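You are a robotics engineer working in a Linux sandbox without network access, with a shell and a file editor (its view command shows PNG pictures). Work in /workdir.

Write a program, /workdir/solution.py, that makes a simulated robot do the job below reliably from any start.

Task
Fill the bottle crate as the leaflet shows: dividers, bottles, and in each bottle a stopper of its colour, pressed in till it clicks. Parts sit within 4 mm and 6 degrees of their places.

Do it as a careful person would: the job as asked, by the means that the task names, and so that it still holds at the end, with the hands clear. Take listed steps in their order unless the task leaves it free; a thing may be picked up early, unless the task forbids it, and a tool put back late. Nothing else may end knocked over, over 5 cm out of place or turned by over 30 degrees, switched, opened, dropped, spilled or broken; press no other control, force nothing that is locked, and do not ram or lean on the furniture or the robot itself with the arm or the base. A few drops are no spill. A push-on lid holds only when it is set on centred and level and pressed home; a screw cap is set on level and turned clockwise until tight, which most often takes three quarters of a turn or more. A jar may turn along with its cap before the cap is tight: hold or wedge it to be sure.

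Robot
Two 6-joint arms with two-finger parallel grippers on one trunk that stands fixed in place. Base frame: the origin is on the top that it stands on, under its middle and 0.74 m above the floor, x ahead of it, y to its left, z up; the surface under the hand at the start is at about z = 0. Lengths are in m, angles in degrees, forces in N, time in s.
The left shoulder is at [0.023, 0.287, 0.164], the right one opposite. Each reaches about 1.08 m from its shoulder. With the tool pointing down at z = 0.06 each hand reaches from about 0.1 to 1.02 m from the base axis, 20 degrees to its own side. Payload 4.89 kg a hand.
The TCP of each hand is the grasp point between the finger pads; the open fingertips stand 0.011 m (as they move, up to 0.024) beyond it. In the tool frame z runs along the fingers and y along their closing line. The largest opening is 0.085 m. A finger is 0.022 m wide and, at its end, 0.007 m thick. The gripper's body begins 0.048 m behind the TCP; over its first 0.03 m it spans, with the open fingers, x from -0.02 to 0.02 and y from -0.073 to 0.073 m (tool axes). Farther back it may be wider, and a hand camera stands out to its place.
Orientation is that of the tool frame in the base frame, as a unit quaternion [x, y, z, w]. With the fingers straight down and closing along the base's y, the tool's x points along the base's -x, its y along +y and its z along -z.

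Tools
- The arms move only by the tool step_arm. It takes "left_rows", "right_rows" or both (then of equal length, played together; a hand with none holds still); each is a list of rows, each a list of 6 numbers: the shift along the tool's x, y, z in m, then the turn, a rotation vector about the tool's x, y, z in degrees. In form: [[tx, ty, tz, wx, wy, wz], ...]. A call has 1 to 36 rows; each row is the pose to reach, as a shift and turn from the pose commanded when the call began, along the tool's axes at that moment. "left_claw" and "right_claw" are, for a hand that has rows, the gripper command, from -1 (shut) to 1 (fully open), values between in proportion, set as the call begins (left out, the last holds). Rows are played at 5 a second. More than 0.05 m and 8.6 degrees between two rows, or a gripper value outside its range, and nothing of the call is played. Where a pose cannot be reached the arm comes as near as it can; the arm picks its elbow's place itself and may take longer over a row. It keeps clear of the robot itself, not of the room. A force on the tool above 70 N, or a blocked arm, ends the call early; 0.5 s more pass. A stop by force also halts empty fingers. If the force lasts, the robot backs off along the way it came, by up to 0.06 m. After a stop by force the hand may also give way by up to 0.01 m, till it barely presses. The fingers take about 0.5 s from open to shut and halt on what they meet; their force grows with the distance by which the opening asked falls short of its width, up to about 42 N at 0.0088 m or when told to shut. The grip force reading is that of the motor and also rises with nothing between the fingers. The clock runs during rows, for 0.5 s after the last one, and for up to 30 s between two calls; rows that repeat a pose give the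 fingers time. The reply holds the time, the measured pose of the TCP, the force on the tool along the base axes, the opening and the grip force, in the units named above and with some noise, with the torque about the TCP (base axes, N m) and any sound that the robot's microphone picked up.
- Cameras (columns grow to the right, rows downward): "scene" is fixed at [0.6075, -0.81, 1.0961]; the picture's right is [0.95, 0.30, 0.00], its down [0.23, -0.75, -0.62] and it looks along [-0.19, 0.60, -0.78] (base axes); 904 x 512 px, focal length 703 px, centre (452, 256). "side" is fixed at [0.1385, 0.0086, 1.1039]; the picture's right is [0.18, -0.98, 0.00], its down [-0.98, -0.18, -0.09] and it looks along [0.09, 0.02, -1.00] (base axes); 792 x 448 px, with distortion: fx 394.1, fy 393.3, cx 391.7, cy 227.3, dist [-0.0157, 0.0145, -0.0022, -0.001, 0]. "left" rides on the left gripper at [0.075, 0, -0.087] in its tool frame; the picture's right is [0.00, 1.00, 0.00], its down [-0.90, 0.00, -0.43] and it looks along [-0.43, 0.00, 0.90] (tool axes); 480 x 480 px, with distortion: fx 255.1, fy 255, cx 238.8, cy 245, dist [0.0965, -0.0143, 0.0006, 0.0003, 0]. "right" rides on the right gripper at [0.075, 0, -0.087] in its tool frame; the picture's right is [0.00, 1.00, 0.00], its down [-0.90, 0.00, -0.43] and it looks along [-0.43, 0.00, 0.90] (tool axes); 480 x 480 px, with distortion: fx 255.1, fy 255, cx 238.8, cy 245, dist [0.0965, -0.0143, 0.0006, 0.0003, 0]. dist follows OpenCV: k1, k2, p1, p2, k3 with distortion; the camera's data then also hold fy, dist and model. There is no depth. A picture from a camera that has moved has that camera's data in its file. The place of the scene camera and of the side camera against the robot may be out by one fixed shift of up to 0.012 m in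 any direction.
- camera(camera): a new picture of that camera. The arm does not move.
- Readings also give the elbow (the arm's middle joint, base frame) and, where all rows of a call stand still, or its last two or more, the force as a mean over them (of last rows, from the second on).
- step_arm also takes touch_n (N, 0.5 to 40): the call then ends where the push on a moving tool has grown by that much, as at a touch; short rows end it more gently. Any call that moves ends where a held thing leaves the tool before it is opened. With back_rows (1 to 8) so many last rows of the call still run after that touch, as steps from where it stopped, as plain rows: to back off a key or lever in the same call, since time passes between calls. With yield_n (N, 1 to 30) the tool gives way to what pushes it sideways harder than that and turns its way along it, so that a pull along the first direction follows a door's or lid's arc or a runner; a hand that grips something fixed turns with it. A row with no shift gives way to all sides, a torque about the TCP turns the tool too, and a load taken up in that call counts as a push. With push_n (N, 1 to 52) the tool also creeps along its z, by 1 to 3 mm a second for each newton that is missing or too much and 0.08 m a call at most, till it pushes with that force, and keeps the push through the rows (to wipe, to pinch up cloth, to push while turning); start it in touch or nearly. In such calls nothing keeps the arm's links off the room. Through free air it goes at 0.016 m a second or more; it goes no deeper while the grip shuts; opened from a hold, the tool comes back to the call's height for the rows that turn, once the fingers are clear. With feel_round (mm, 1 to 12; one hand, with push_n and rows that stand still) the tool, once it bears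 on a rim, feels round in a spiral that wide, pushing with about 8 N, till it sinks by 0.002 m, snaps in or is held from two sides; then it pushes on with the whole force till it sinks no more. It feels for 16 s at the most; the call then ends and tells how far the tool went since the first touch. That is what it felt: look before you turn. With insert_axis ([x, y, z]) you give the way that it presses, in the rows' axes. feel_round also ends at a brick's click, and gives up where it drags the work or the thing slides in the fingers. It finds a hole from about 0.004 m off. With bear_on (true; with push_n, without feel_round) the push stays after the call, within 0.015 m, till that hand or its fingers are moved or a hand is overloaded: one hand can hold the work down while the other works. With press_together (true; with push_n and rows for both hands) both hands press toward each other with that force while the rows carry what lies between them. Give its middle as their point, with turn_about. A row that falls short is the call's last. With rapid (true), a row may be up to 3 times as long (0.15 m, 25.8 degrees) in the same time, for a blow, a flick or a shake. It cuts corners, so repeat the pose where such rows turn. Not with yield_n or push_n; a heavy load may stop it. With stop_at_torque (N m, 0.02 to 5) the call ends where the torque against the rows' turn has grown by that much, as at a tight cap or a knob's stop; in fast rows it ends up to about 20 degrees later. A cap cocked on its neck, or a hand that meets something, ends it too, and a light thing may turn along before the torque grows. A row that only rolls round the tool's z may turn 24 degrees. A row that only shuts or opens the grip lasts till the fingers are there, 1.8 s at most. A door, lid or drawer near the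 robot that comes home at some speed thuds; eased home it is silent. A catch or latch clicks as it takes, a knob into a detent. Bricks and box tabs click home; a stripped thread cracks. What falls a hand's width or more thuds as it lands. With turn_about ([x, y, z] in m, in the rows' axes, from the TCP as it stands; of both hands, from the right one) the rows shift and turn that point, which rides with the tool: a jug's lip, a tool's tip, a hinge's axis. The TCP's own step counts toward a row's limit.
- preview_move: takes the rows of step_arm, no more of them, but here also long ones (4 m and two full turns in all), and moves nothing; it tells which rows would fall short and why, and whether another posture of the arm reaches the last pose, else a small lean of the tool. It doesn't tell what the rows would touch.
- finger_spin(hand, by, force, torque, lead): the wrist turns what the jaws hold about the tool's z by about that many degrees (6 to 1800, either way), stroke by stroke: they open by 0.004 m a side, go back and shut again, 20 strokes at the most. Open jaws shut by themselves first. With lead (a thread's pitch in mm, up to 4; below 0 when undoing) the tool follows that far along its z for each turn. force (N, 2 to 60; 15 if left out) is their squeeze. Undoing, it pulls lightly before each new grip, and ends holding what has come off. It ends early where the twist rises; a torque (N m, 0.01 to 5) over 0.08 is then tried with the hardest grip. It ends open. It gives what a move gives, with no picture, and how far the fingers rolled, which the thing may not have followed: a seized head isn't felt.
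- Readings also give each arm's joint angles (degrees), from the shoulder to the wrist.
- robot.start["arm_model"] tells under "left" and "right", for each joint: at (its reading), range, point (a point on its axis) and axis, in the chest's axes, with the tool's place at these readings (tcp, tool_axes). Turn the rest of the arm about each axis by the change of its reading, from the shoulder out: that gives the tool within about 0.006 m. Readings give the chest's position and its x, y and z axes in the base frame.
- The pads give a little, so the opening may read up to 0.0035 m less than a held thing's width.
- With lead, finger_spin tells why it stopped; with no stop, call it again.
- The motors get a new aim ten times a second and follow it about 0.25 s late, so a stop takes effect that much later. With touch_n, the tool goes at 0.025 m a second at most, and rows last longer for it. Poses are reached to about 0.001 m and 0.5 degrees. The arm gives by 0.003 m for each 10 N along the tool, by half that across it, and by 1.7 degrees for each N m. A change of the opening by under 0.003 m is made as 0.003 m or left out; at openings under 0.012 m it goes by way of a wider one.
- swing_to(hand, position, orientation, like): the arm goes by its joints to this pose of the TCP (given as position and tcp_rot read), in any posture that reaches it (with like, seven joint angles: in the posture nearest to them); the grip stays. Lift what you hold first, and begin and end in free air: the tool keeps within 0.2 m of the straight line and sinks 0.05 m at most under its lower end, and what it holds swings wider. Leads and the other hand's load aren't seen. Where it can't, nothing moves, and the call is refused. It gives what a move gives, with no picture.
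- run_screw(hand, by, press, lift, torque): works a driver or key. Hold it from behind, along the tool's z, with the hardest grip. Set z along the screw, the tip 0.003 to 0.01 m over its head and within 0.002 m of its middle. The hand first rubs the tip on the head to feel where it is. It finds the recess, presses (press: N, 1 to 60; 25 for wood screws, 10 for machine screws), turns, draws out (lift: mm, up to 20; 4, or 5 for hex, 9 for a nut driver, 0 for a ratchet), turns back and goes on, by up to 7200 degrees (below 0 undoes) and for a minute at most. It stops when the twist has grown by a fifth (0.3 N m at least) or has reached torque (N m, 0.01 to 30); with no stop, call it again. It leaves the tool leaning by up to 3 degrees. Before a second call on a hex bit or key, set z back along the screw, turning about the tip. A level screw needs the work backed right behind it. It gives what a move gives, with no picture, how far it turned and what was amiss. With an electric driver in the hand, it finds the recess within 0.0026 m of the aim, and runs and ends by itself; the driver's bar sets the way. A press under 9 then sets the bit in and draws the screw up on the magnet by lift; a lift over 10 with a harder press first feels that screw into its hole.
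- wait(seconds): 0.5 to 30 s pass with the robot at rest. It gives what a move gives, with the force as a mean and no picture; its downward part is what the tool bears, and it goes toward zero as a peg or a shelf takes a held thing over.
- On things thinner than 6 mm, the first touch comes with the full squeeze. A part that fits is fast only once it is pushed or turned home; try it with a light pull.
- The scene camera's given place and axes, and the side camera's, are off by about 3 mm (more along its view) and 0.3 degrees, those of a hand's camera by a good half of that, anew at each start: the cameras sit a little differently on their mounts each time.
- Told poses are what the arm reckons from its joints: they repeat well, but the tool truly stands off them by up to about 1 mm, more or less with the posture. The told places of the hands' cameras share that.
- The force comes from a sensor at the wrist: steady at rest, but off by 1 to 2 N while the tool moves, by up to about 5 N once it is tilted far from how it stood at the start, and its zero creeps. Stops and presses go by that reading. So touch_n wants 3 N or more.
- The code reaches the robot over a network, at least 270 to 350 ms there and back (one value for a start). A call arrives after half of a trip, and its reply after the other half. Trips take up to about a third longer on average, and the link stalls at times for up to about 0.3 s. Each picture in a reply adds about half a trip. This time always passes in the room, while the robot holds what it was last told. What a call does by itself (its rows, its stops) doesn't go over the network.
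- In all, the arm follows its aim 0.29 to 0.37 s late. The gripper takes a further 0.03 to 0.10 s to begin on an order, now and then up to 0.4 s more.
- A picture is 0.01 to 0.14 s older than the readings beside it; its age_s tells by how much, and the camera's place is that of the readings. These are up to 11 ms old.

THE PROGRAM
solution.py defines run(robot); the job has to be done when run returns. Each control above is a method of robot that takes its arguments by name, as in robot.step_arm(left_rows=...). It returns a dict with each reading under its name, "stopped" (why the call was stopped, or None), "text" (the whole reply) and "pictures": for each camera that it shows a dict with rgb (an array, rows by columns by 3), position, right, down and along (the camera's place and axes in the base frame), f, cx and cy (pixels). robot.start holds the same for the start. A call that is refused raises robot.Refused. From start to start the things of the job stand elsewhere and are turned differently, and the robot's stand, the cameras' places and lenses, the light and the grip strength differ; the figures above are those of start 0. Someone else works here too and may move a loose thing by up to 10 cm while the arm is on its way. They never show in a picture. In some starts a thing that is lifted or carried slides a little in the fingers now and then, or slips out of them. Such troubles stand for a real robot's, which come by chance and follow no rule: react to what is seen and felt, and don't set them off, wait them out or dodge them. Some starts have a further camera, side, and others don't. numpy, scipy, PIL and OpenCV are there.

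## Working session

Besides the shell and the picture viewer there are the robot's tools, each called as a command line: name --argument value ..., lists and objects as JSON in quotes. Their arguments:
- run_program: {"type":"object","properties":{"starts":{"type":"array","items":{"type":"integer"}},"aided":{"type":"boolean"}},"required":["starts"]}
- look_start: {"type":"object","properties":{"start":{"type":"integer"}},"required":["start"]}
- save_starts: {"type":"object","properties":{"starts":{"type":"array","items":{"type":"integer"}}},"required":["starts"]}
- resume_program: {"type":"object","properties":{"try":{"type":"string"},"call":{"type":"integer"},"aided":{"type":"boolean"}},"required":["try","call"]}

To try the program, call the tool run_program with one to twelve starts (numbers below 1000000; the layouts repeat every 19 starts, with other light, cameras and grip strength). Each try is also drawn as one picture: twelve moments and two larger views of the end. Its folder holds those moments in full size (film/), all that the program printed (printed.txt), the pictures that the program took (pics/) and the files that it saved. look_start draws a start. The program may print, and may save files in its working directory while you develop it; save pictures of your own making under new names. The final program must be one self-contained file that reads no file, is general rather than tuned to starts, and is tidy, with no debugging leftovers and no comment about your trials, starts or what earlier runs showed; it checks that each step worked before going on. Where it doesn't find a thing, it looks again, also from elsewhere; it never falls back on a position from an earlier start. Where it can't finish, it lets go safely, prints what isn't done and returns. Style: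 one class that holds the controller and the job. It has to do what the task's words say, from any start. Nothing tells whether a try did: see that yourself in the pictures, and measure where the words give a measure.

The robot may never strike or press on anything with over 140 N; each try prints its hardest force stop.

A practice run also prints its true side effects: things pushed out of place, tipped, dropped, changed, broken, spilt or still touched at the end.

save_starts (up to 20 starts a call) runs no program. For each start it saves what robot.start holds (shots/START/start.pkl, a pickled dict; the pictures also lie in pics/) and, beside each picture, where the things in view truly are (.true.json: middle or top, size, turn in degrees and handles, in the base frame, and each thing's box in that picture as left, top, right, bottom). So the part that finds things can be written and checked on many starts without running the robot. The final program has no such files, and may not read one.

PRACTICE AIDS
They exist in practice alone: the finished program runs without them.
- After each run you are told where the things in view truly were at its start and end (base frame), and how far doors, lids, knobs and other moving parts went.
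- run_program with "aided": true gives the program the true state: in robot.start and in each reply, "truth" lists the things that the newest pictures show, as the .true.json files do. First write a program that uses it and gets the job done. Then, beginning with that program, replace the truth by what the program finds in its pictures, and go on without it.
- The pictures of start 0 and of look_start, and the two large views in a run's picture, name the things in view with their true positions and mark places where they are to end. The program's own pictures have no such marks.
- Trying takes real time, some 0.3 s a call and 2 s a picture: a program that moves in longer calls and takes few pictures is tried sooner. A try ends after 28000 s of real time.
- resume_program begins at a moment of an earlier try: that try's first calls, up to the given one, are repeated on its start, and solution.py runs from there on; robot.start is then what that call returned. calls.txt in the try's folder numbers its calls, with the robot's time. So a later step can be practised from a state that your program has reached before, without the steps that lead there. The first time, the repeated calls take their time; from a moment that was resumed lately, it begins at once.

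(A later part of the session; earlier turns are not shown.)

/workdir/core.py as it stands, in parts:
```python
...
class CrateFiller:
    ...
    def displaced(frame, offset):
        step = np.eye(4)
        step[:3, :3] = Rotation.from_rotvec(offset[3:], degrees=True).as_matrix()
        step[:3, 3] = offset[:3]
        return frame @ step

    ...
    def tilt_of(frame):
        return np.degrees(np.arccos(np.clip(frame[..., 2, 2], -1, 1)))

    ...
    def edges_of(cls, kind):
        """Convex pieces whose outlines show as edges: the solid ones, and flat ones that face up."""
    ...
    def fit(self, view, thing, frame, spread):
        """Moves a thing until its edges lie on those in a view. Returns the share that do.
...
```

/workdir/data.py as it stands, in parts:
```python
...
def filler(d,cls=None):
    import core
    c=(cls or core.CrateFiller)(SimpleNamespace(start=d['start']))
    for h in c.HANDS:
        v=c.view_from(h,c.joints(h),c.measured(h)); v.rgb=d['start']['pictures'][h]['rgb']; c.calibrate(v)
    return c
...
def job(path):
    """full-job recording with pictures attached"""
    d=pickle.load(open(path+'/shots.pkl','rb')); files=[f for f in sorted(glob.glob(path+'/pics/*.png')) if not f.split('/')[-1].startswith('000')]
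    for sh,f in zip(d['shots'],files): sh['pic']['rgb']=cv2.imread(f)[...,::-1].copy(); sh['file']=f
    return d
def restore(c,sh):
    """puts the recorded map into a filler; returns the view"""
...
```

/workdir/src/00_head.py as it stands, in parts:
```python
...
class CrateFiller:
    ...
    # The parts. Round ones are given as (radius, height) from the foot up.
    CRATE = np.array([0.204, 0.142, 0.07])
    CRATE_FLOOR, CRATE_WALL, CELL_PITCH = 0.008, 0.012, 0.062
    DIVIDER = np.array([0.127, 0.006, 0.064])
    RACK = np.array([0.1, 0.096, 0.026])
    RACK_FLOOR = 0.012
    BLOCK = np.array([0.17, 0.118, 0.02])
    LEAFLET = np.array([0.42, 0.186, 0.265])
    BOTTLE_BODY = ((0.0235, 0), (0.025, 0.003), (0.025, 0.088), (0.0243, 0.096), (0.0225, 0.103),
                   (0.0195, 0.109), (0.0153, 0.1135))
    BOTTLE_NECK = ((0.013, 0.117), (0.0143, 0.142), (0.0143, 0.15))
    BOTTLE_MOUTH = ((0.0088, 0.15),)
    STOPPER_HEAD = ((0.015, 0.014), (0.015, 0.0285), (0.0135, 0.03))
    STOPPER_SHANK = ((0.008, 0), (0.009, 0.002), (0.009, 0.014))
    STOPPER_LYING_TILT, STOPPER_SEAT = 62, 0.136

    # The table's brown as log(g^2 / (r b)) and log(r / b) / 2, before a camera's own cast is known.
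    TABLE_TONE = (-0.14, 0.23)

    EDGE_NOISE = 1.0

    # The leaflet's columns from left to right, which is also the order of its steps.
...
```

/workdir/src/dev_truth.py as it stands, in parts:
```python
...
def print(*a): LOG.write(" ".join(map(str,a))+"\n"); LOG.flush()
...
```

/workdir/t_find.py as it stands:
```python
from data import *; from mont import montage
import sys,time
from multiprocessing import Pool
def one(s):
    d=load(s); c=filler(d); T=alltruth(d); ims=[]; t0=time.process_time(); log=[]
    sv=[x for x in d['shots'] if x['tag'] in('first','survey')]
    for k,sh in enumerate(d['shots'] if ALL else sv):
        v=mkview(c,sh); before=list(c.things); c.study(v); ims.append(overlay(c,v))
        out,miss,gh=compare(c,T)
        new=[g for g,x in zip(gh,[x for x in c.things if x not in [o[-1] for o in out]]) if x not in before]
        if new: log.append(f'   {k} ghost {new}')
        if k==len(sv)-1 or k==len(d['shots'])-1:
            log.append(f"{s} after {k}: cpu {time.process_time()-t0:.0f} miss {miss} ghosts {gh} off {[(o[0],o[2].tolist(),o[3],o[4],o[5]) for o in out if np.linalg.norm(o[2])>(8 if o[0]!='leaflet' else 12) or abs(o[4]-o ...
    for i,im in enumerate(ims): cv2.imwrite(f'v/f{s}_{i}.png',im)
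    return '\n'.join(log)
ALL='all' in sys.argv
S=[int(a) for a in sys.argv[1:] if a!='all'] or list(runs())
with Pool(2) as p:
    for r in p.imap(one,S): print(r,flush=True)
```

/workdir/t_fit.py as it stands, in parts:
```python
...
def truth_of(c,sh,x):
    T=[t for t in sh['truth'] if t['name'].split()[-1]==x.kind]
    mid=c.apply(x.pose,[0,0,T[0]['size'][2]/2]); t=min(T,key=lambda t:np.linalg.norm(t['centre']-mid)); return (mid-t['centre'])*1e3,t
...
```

```bash
cd /workdir && python3 - <<'E'
import re
p='src/00_head.py'; s=open(p).read()
s=s.replace('''    BOTTLE_BODY = ((0.0235, 0), (0.025, 0.003), (0.025, 0.088), (0.0243, 0.096), (0.0225, 0.103),
                   (0.0195, 0.109), (0.0153, 0.1135))
    BOTTLE_NECK = ((0.013, 0.117), (0.0143, 0.142), (0.0143, 0.15))''','''    BOTTLE_BODY = ((0.0238, 0), (0.025, 0.003), (0.025, 0.088), (0.0244, 0.0955), (0.0222, 0.103),
                   (0.0195, 0.109), (0.0153, 0.1142))
    BOTTLE_NECK = ((0.013, 0.117), (0.0147, 0.142), (0.0142, 0.15))''')
s=s.replace("STOPPER_HEAD = ((0.015, 0.014), (0.015, 0.0285), (0.0135, 0.03))","STOPPER_HEAD = ((0.015, 0.014), (0.015, 0.0278), (0.0135, 0.03))")
s=s.replace("STOPPER_SHANK = ((0.008, 0), (0.009, 0.002), (0.009, 0.014))","STOPPER_SHANK = ((0.0075, 0), (0.009, 0.002), (0.009, 0.014))")
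open(p,'w').write(s)
E
./mk truth; export OMP_NUM_THREADS=1; for w in bottle_held stopper_held; do for r in 010_start4 010_start9; do echo $w $r; python3 t_fit.py $r $w; done; done
```

```text
bottle_held 010_start4
   change [ 0.9 -0.2 -0.4 -0.2 -0.1  0. ] 16 r insert q 0.73 n 486 err [0.2 0.3 0.4] tool [-0.2  0.3 -0.5]  tilt 0.0 0 cpu 0.15
   change [-0.7 -0.1  0.1  0.1  0.1 -0. ] 19 r insert q 0.76 n 481 err [-0.2 -0.5  0.9] tool [ 0.2 -0.5 -0.9]  tilt 0.2 0 cpu 0.14
   change [-0.5 -0.   0.2 -0.2  0.5  0. ] 22 r insert q 0.79 n 479 err [-0.8 -0.3  0.7] tool [ 0.5 -0.7 -0.7]  tilt 0.5 0 cpu 0.13
   change [ 0.2 -0.   0.4  0.3  0.1  0. ] 25 r insert q 0.78 n 477 err [-1.3  0.1  0.8] tool [ 1.  -0.8 -0.8]  tilt 0.6 1 cpu 0.13
   change [-0.7  0.1 -0.3  0.8  0.3 -0. ] 28 r insert q 0.77 n 484 err [-1.  -0.1  0.3] tool [ 0.5 -0.9 -0.3]  tilt 0.8 1 cpu 0.14
   change [ 0.6 -0.1 -1.7 -0.1  0.1  0. ] 31 r insert q 0.78 n 497 err [-1.3  0.5  0.7] tool [ 1.3 -0.6 -0.7]  tilt 0.1 0 cpu 0.15
bottle_held 010_start9
   change [ 0.5  0.  -1.1  0.1 -0.2  0. ] 14 r insert q 0.67 n 485 err [-0.4 -0.6  1.7] tool [ 0.6 -0.5 -1.7]  tilt 0.2 1 cpu 0.14
   change [ 0.9  0.1  0.4  0.1 -0.1 -0. ] 17 l insert q 0.75 n 485 err [-1.   1.7  0.6] tool [ 1.  -1.7 -0.6]  tilt 0.1 0 cpu 0.14
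   change [-0.3  0.1  0.1  0.3  0.  -0. ] 20 l insert q 0.75 n 485 err [-1.8  0.6 -0.3] tool [-0.4 -1.8  0.3]  tilt 0.4 0 cpu 0.13
   change [-0.5  0.3 -0.1  1.1  0.4  0. ] 23 l insert q 0.76 n 491 err [-1.4  1.  -0. ] tool [ 0.1 -1.7  0. ]  tilt 1.1 1 cpu 0.14
   change [0.2 0.  0.3 0.1 0.1 0. ] 26 l insert q 0.73 n 490 err [-1.3  1.7  0.2] tool [ 0.8 -2.  -0.2]  tilt 0.2 0 cpu 0.14
   change [-0.2  0.1  0.   0.4  0.4  0. ] 29 l insert q 0.76 n 493 err [-1.8  0.6 -0.9] tool [-0.4 -1.9  0.9]  tilt 0.6 0 cpu 0.13
stopper_held 010_start4
   change [-2.3 -0.   0.4  0.   0.8  0. ] 34 r insert q 0.90 n 110 err [-0.2 -0.5 -0.2] tool [-0.3 -0.5  0.2]  tilt 1.0 0 cpu 0.06
   change [-2.5  0.1  2.4  0.   0.1 -0. ] 37 l insert q 0.84 n 136 err [-3.5 -0.1 -0.8] tool [-2.8 -1.6  1.5]  tilt 0.2 0 cpu 0.06
   change [-1.8 -0.1  0.9  0.1  1.  -0. ] 40 l insert q 0.95 n 109 err [-2.2 -0.3 -1.2] tool [-1.4 -1.7  1.2]  tilt 1.1 0 cpu 0.05
   change [ 0.8  0.1 -1.2  0.   1.4  0. ] 43 l insert q 0.89 n 113 err [-0.8  0.5  1.8] tool [ 0.2 -0.9 -1.8]  tilt 1.6 0 cpu 0.06
   change [-1.5  0.1  2.7  0.   0.3 -0. ] 46 l insert q 0.89 n 115 err [-2.3 -1.2 -1.3] tool [-2.4 -0.8  1.3]  tilt 0.1 0 cpu 0.06
   change [-1.7  0.2  2.4 -0.  -0.7  0. ] 49 l insert q 0.90 n 84 err [-2.9 -1.4 -1.7] tool [-2.5 -1.   2.4]  tilt 0.6 0 cpu 0.05
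stopper_held 010_start9
   change [ 0.4 -0.1  0.9  0.   1.5 -0. ] 32 l insert q 0.89 n 111 err [-0.8 -0.5 -1. ] tool [ 0.2 -1.   1. ]  tilt 1.6 0 cpu 0.06
   change [-1.9 -0.   3.4  0.   0.7 -0. ] 35 l insert q 0.79 n 139 err [ 1.9  2.6 -2.3] tool [-2.4  0.5  3.1]  tilt 0.9 0 cpu 0.06
   change [-1.7  0.   2.6  0.   1.6 -0. ] 38 l insert q 0.87 n 110 err [ 1.4  1.4 -2. ] tool [-2.  0.  2.]  tilt 1.5 0 cpu 0.05
   change [-0.  -0.   4.1 -0.   0.4  0. ] 41 l insert q 0.89 n 146 err [ 1.2 -2.6 -1.2] tool [-1.9 -0.2  2.4]  tilt 0.6 1 cpu 0.06
   change [-0.7  0.   2.1 -0.   0.5 -0. ] 44 l insert q 0.80 n 109 err [ 0.  -1.3 -2.1] tool [-1.1 -0.6  2.1]  tilt 0.9 0 cpu 0.05
   change [-2.2  0.   1.6 -0.   0.1 -0. ] 47 l insert q 0.84 n 110 err [ 0.1 -0.5 -2.2] tool [-0.4 -0.2  2.2]  tilt 0.3 0 cpu 0.06
```

View /workdir/v/m.png

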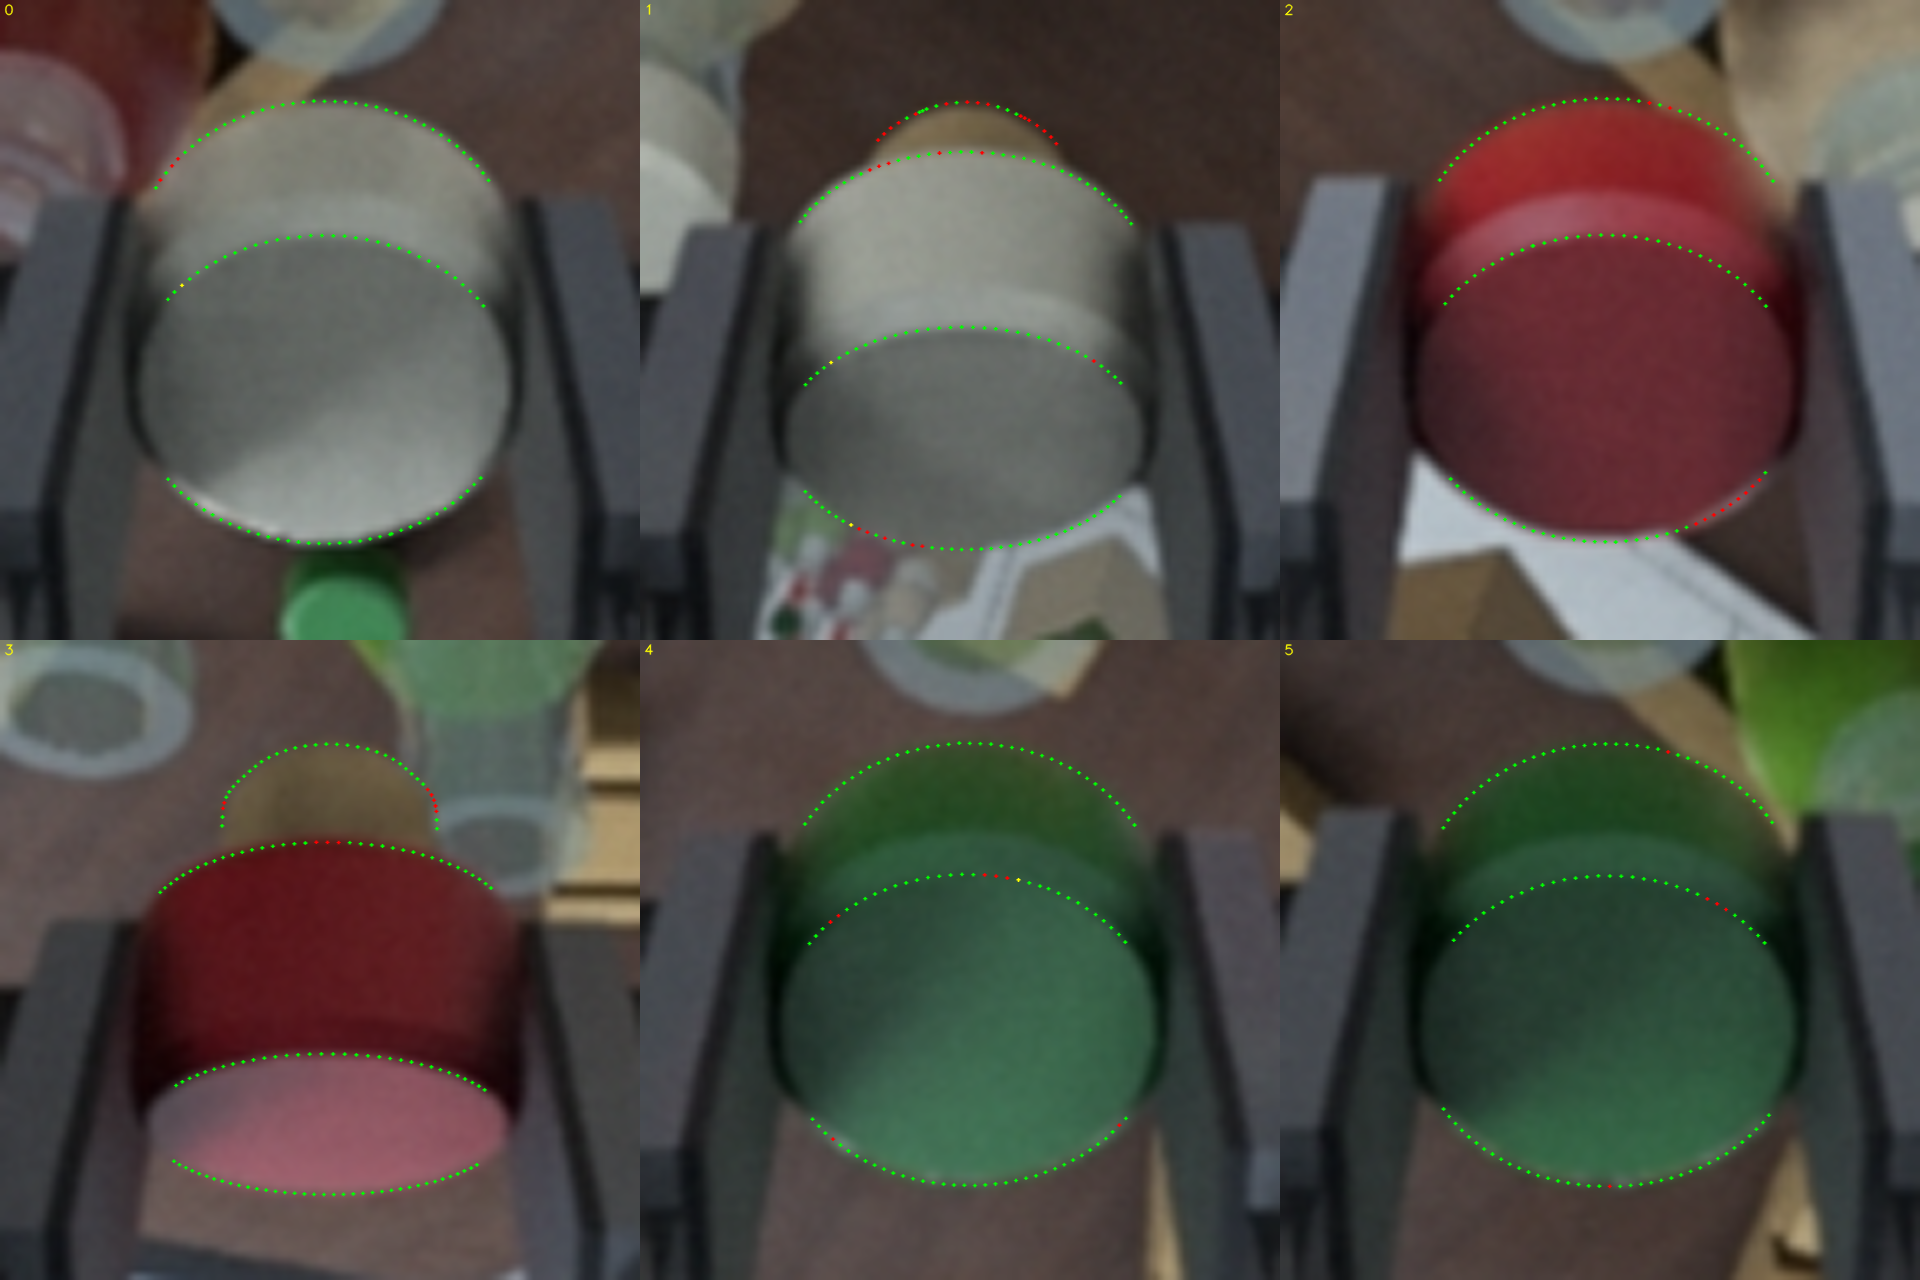

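```bash
cd /workdir && export OMP_NUM_THREADS=1; cat > t_sh.py <<'E'
from t_fit import *
import core
C=core.CrateFiller
D=[job('runs/010_start4'),job('runs/010_start9')]
F_=[filler(d) for d in D]
for rt,rh,zc in ((.0135,.015,.0278),(.0132,.015,.0278),(.013,.015,.0278),(.0132,.0148,.0278),(.013,.0148,.028),(.0128,.015,.028)):
    C.STOPPER_HEAD=((rh,.014),(rh,zc),(rt,.03)); C.edges_of.cache_clear(); E=[]
    for d,c in zip(D,F_):
        for sh in d['shots']:
            if sh['tag'].startswith('stopper') and sh['caller'][-2]=='insert':
                v=restore(c,sh); L=c.held[v.hand]; x=L.thing; F=c.displaced(v.tool,[0,0,.012,0,0,0]); q=c.fit(v,x,F,np.array([.003,.001,.003,.3,4,.4]))
                e,t=truth_of(c,sh,x); E.append([*(e@v.tool[:3,:3]),c.tilt_of(x.pose),q*10])
    print(rt,rh,zc,np.mean(E,0),np.std(E,0))
E
python3 t_sh.py
```

```text
0.0135 0.015 0.0278 [-1.5 -0.7  1.6  0.9  8.7] [1.1 0.6 1.3 0.5 0.4]
0.0132 0.015 0.0278 [-1.2 -0.7  0.9  0.6  8.7] [1.2 0.6 1.5 0.4 0.4]
0.013 0.015 0.0278 [-1.  -0.7  0.4  1.3  8.7] [1.2 0.6 1.7 0.5 0.4]
0.0132 0.0148 0.0278 [-0.8 -0.7  0.5  0.6  8.7] [1.3 0.6 1.6 0.3 0.4]
0.013 0.0148 0.028 [-0.6 -0.7 -0.   0.9  8.7] [1.3 0.6 1.7 0.5 0.4]
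0.0128 0.015 0.028 [-0.8 -0.7 -0.1  2.   8.6] [1.2 0.6 1.8 0.6 0.3]
```

```bash
cd /workdir && grep -n -E "SLID|load offset|MOVED" runs/0{08,09,10}_start*/log.txt | grep -v "offset \[-\?[01]\.., -\?[01]\.., -\?[01]\..\] tilt [01]" | cut -c1-190 | head -40; grep -n -B12 -A14 -m1 SLID runs/010_start7/log.txt | cut -c1-210
```

```text
runs/008_start1/log.txt:48:  load offset [0.5, -2.0, 0.5] tilt 0
runs/008_start1/log.txt:56:  SLID slotted divider [0.3594, 0.1218, 0.0997] -> [0.358, 0.119, 0.099] tilt 0 yaw 180.0
runs/008_start1/log.txt:58:  load offset [-1.4, -2.8, -0.7] tilt 0
runs/008_start1/log.txt:133:  load offset [-2.0, -1.9, -0.6] tilt 0
runs/008_start1/log.txt:155:  load offset [-2.5, -0.1, -0.1] tilt 0
runs/008_start1/log.txt:200:  load offset [-2.4, -1.0, -0.8] tilt 0
runs/008_start1/log.txt:287:  MOVED cream stopper [0.5437, -0.2348, 0.0057] -> [0.576, -0.227, 0.015] tilt 90 yaw -172.0
runs/008_start1/log.txt:300:  SLID cream stopper [0.6002, -0.3191, 0.0561] -> [0.601, -0.319, 0.055] tilt 90 yaw -179.0
runs/008_start1/log.txt:301:  load offset [0.8, 0.3, -1.1] tilt 90
runs/008_start1/log.txt:319:  SLID cream stopper [0.6001, -0.3183, 0.0407] -> [0.592, -0.306, 0.055] tilt 90 yaw -60.0
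runs/008_start1/log.txt:320:  load offset [-0.1, -0.7, -0.7] tilt 90
runs/008_start1/log.txt:326:  MOVED cream stopper [0.6005, -0.3198, 0.0004] -> [0.6, -0.319, 0.015] tilt 90 yaw -60.0
runs/008_start1/log.txt:339:  SLID cream stopper [0.6, -0.3199, 0.0394] -> [0.586, -0.312, 0.055] tilt 90 yaw -30.0
runs/008_start1/log.txt:340:  load offset [-1.1, -0.1, 0.6] tilt 90
runs/008_start1/log.txt:346:  MOVED cream stopper [0.5997, -0.3203, -0.0001] -> [0.586, -0.312, 0.015] tilt 90 yaw -30.0
runs/008_start1/log.txt:359:  SLID cream stopper [0.5796, -0.3197, 0.0554] -> [0.58, -0.321, 0.055] tilt 89 yaw -44.0
runs/008_start1/log.txt:360:  load offset [0.8, -0.8, -0.4] tilt 89
runs/008_start1/log.txt:378:  SLID cream stopper [0.5798, -0.3192, 0.0552] -> [0.58, -0.32, 0.055] tilt 90 yaw -45.0
runs/008_start1/log.txt:379:  load offset [0.6, -1.2, -0.1] tilt 90
runs/008_start1/log.txt:397:  SLID cream stopper [0.5796, -0.3189, 0.0547] -> [0.58, -0.319, 0.055] tilt 90 yaw -45.0
runs/008_start1/log.txt:398:  load offset [0.7, -0.6, 0.2] tilt 90
runs/008_start1/log.txt:404:  MOVED cream stopper [0.5802, -0.3199, 0.0148] -> [0.578, -0.317, 0.015] tilt 90 yaw -45.0
runs/008_start1/log.txt:417:  SLID cream stopper [0.5796, -0.3197, 0.0548] -> [0.579, -0.32, 0.055] tilt 90 yaw -45.0
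runs/008_start1/log.txt:418:  load offset [-0.2, -0.7, 0.2] tilt 90
runs/008_start1/log.txt:424:  MOVED cream stopper [0.5799, -0.3202, 0.0152] -> [0.584, -0.324, 0.015] tilt 90 yaw -45.0
runs/008_start1/log.txt:437:  SLID cream stopper [0.5799, -0.3191, 0.0544] -> [0.58, -0.32, 0.055] tilt 90 yaw -45.0
runs/008_start1/log.txt:438:  load offset [0.5, -1.3, 0.7] tilt 90
runs/008_start1/log.txt:444:  MOVED cream stopper [0.5796, -0.319, 0.0153] -> [0.59, -0.329, 0.015] tilt 90 yaw -45.0
runs/008_start1/log.txt:457:  SLID cream stopper [0.6, -0.3196, 0.055] -> [0.599, -0.32, 0.055] tilt 89 yaw -45.0
runs/008_start1/log.txt:458:  load offset [-0.7, -0.9, -0.1] tilt 89
runs/010_start7/log.txt:47:  SLID slotted divider [0.36, -0.0793, 0.0999] -> [0.361, -0.079, 0.096] tilt 4 yaw 0.0
runs/010_start7/log.txt:49:  load offset [0.9, 0.2, -3.9] tilt 4
runs/010_start7/log.txt:59:  SLID slotted divider [0.3613, -0.0801, 0.1003] -> [0.36, -0.079, 0.101] tilt 4 yaw -180.0
runs/010_start7/log.txt:61:  load offset [-1.4, 1.1, 0.7] tilt 4
runs/010_start7/log.txt:70:  SLID slotted divider [0.3617, -0.0797, 0.1023] -> [0.362, -0.08, 0.102] tilt 4 yaw -180.0
runs/010_start7/log.txt:72:  load offset [0.3, -0.3, -0.3] tilt 4
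runs/010_start7/log.txt:82:  SLID slotted divider [0.3589, -0.0786, 0.1015] -> [0.358, -0.078, 0.101] tilt 4 yaw 0.0
runs/010_start7/log.txt:84:  load offset [-1.1, 0.7, -0.5] tilt 4
runs/010_start7/log.txt:93:  SLID slotted divider [0.3597, -0.079, 0.1015] -> [0.358, -0.078, 0.101] tilt 4 yaw 0.0
runs/010_start7/log.txt:95:  load offset [-1.6, 1.0, -0.5] tilt 4
35-STEP divider None [-0.031, 0.0] cpu 2
36-  pick
37-    #26 t34.5 r n10 {'right_claw': -0.48} [0.5104, -0.3357, 0.1478] e [0.4, -0.5, 0.2, -0.0, -0.1, 0.1] F [0.0, -0.3, -0.4] w 0.0216 
38-    #27 picture 8 right
39-  measure divider [0.487, -0.328, 0.012] True
40-    #28 t36.4 r n2 {} [0.5109, -0.3358, 0.1268] e [-0.1, -0.5, 0.2, 0.1, -0.0, 0.1] F [-0.3, -0.1, 0.2] w 0.0216 
41-    #29 t39.4 r n10 {'touch_n': 5} [0.511, -0.3359, 0.078] e [-0.3, -0.5, -0.0, 0.1, -0.0, 0.1] F [0.1, 0.2, -0.4] w 0.0216 
42-    #30 t41.4 r n3 {'right_claw': -1.0} [0.511, -0.3359, 0.078] e [-0.3, -0.5, -0.0, 0.1, -0.0, 0.1] F [0.0, 0.1, 0.3] w 0.006 
43-    #31 t43.2 r n4 {} [0.511, -0.3359, 0.1076] e [-0.3, -0.5, 0.4, 0.1, -0.0, 0.1] F [-0.2, -0.1, -1.4] w 0.006 
44-  insert
45-    #33 t47.7 r n16 {} [0.3853, -0.0793, 0.1657] e [-0.3, -0.3, 0.3, 0.3, 0.0, 0.2] F [0.3, -0.2, -0.8] w 0.006 
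46-    #34 picture 9 right
47:  SLID slotted divider [0.36, -0.0793, 0.0999] -> [0.361, -0.079, 0.096] tilt 4 yaw 0.0
48-  measure crate [0.36, -0.11, 0.0] True
49-  load offset [0.9, 0.2, -3.9] tilt 4
50-    #35 t49.6 r n2 {} [0.3839, -0.0794, 0.1468] e [0.2, -0.2, 0.1, 0.3, 0.0, 0.1] F [0.7, -0.4, 0.0] w 0.006 
51-    #36 t53.4 r n14 {'touch_n': 4} [0.3839, -0.0794, 0.1343] e [0.2, -0.2, -0.4, 0.3, -0.1, 0.2] F [-1.4, 0.0, 2.3] w 0.006 
52-    #37 t54.7 r n13 {'touch_n': 4} [0.3836, -0.0791, 0.1337] e [0.5, 0.1, -50.8, 0.2, 0.0, 0.1] F [-0.8, 0.4, -0.2] w 0.006 stopped in row 2 (right hand): the force on the tool changed by as much as was aske
53-Trying again: the divider stopped 56 mm above its seat.
54-    #38 t56.1 r n2 {} [0.3844, -0.0799, 0.1663] e [-0.8, -0.8, -0.3, 0.1, -0.0, 0.0] F [0.2, 0.2, -0.5] w 0.006 
55-  insert
56-    #40 t62.0 r n23 {} [0.3404, -0.0795, 0.1703] e [0.6, 0.7, -0.6, 0.1, -0.1, 0.1] F [0.4, 0.4, -1.1] w 0.006 
57-    #41 t63.6 r n3 {} [0.3365, -0.0795, 0.17] e [0.6, 0.7, -0.1, 0.1, -0.1, -0.0] F [-0.1, 0.3, -0.6] w 0.006 
58-    #42 picture 10 right
59-  SLID slotted divider [0.3613, -0.0801, 0.1003] -> [0.36, -0.079, 0.101] tilt 4 yaw -180.0
60-  measure crate [0.36, -0.11, 0.0] True
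61-  load offset [-1.4, 1.1, 0.7] tilt 4grep: runs/009_start*/log.txt: No such file or directory
```

```bash
cd /workdir && for s in 0 1; do grep -n -B6 -A3 -m1 "left the tool" runs/008_start$s/log.txt | cut -c1-200; grep -c "left the tool" runs/008_start$s/log.txt; grep -n STEP runs/008_start$s/log.txt | tr '\n' ';'; echo; done; ls runs
```

```text
103-  measure bottle [0.482, 0.242, 0.0] True
104-    #62 t138.1 l n2 {} [0.4814, 0.2424, 0.193] e [0.1, 0.7, 0.6, -0.2, 0.3, -0.0] F [0.3, 0.1, 0.6] w 0.0464 
105-    #63 t141.2 l n10 {'touch_n': 5} [0.4813, 0.2422, 0.147] e [0.4, 0.6, 1.1, -0.2, 0.3, -0.0] F [0.2, 0.0, 0.0] w 0.0464 
106-    #64 t143.1 l n3 {'left_claw': -1.0} [0.4813, 0.2422, 0.1474] e [0.4, 0.6, 0.7, -0.4, 0.3, -0.1] F [-0.4, -0.2, -0.3] w 0.0292 
107-    #65 t144.6 l n2 {} [0.4809, 0.2421, 0.1673] e [0.7, 0.8, 0.8, -0.2, 0.3, -0.0] F [0.2, 0.1, -3.7] w 0.0292 
108-  insert
109:    #66 t146.9 l n26 {} [0.4897, 0.2418, 0.3055] e [-204.3, 141.7, -55.4, -0.0, 0.1, -30.2] F [-0.2, -0.3, -0.1] w 0.0 stopped in row 7 (left hand): the held thing left the tool; the commanded pos
110-Trying again: the bottle slipped out of the fingers.
111-    #67 t148.8 l n3 {'left_claw': -0.67} [0.4897, 0.2416, 0.3056] e [0.1, -0.1, -0.1, 0.0, -0.0, 0.0] F [0.0, -0.3, -0.3] w 0.0139 
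112-    #68 t152.8 l n9 {} [0.2181, 0.2393, 0.4101] e [-0.5, 0.0, -0.0, 0.2, 0.2, 0.2] F [0.6, -0.1, -0.3] w 0.0139 
1
33:STEP divider None [-0.031, 0.0] cpu 2;55:STEP divider None [0.031, 0.0] cpu 2;77:STEP bottle cream [-0.062, 0.031] cpu 3;99:STEP bottle cream [-0.062, -0.031] cpu 3;
235-  measure stopper [0.52, -0.259, 0.0] True
236-    #150 t333.0 r n1 {} [0.5203, -0.2588, 0.0777] e [-0.2, -0.3, -0.1, -0.2, -0.0, 0.0] F [0.3, 0.0, 0.3] w 0.0464 
237-    #151 t335.5 r n8 {'touch_n': 5} [0.5206, -0.2588, 0.0389] e [-0.2, -0.6, 0.2, -0.2, -0.0, 0.0] F [0.2, 0.6, 0.0] w 0.0464 
238-    #152 t337.2 r n3 {'right_claw': -1.0} [0.5206, -0.2587, 0.0391] e [-0.3, -0.6, 0.0, -0.2, -0.0, 0.0] F [-0.3, 0.3, 0.0] w 0.0296 
239-    #153 t338.7 r n3 {} [0.5206, -0.2585, 0.0646] e [-0.5, -0.6, -0.5, 0.0, 0.0, 0.0] F [0.2, 0.2, 0.0] w 0.0296 
240-  insert
241:    #154 t340.6 r n19 {} [0.5341, -0.1606, 0.1033] e [322.1, 118.9, 143.8, -0.1, 0.2, 30.8] F [-0.3, -0.1, -0.3] w 0.0 stopped in row 5 (right hand): the held thing left the tool; the commanded po
242-Trying again: the stopper slipped out of the fingers.
243-    #155 t342.3 r n3 {'right_claw': -0.67} [0.534, -0.1605, 0.1031] e [-0.1, 0.1, 0.2, 0.0, -0.2, -0.0] F [0.1, -0.2, -0.3] w 0.0141 
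244-  pick
2
35:STEP divider None [-0.031, 0.0] cpu 2;76:STEP divider None [0.031, 0.0] cpu 3;98:STEP bottle cream [-0.062, 0.031] cpu 3;120:STEP bottle cream [-0.062, -0.031] cpu 3;142:STEP bottle red [0.0, 0.031] cpu 4;164:STEP bottle red [0.0, -0.031] cpu 4;187:STEP bottle green [0.062, 0.031] cpu 5;209:STEP bottle green [0.062, -0.031] cpu 6;231:STEP stopper cream [-0.062, 0.031] cpu 6;273:STEP stopper cream [-0.062, -0.031] cpu 7;
002_start1
003_start1
004_start1
005_start0
005_start3
005_start5
006_start0
007_start1
007_start13
007_start14
007_start17
007_start18
007_start2
007_start4
007_start7
007_start8
007_start9
008_start0
008_start1
008_start3
009_start0
010_start4
010_start5
010_start7
010_start9
```

```bash
cd /workdir && export OMP_NUM_THREADS=1; time python3 t_find.py | grep after | cut -c1-700
```

```text
0 after 7: cpu 5 miss [] ghosts [] off [('stopper', [2.1, -6.6, 2.0], -30.5, 0, 62)]
1 after 7: cpu 4 miss [('red liqueur bottle', [0.178, 0.382]), ('stopper block', [0.314, -0.185])] ghosts [('rack', None, [0.32, -0.15], 0), ('stopper', 'red', [0.19, 0.39], 0), ('rack', None, [0.31, -0.23], 0), ('stopper', 'red', [0.18, 0.42], 0)] off []
2 after 7: cpu 5 miss [('cream liqueur bottle', [0.423, 0.243]), ('divider rack', [0.531, -0.118])] ghosts [('bottle', 'cream', [0.47, -0.09], 89), ('bottle', 'cream', [0.43, 0.26], 89)] off [('stopper', [5.0, -1.7, 2.0], -31.6, 0, 62)]
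3 after 7: cpu 4 miss [('green liqueur bottle', [0.207, 0.3])] ghosts [('bottle', 'green', [0.22, 0.28], 89)] off []
4 after 7: cpu 5 miss [('divider rack', [0.514, -0.232])] ghosts [('bottle', 'cream', [0.48, -0.17], 89), ('bottle', 'cream', [0.55, -0.29], 89), ('leaflet', None, [0.83, -0.37], 0)] off []
5 after 6: cpu 4 miss [] ghosts [] off []
7 after 7: cpu 5 miss [] ghosts [('stopper', 'cream', [0.59, -0.14], 89)] off []
8 after 7: cpu 6 miss [('cream liqueur bottle', [0.225, 0.37]), ('divider rack', [0.497, -0.223])] ghosts [('bottle', 'cream', [0.44, -0.22], 89), ('stopper', 'cream', [0.24, 0.35], 89)] off []
9 after 7: cpu 5 miss [('slotted divider', [0.59, -0.231]), ('divider rack', [0.576, -0.207])] ghosts [('bottle', 'cream', [0.6, -0.14], 89), ('bottle', 'cream', [0.55, -0.27], 89)] off []
13 after 7: cpu 5 miss [('green liqueur bottle', [0.403, 0.143]), ('divider rack', [0.569, -0.21])] ghosts [('bottle', 'green', [0.41, 0.16], 89), ('bottle', 'cream', [0.51, -0.18], 89), ('bottle', 'cream', [0.62, -0.23], 89)] off [('stopper', [1.6, 5.6, 2.0], -58.8, 0, 62)]
14 after 7: cpu 5 miss [('green stopper', [0.722, -0.227])] ghosts [('bottle', 'cream', [0.37, -0.27], 89), ('bottle', 'cream', [0.45, -0.24], 89), ('leaflet', None, [0.03, 0.12], 0)] off []
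17 after 7: cpu 4 miss [('green liqueur bottle', [0.216, 0.315])] ghosts [] off []
18 after 7: cpu 6 miss [('slotted divider', [0.513, -0.334])] ghosts [('divider', None, [0.52, -0.36], 89), ('bottle', 'cream', [0.37, -0.31], 89), ('leaflet', None, [0.03, 0.05], 0)] off []
real	0m36.050s
user	1m5.039s
sys	0m0.548s
```

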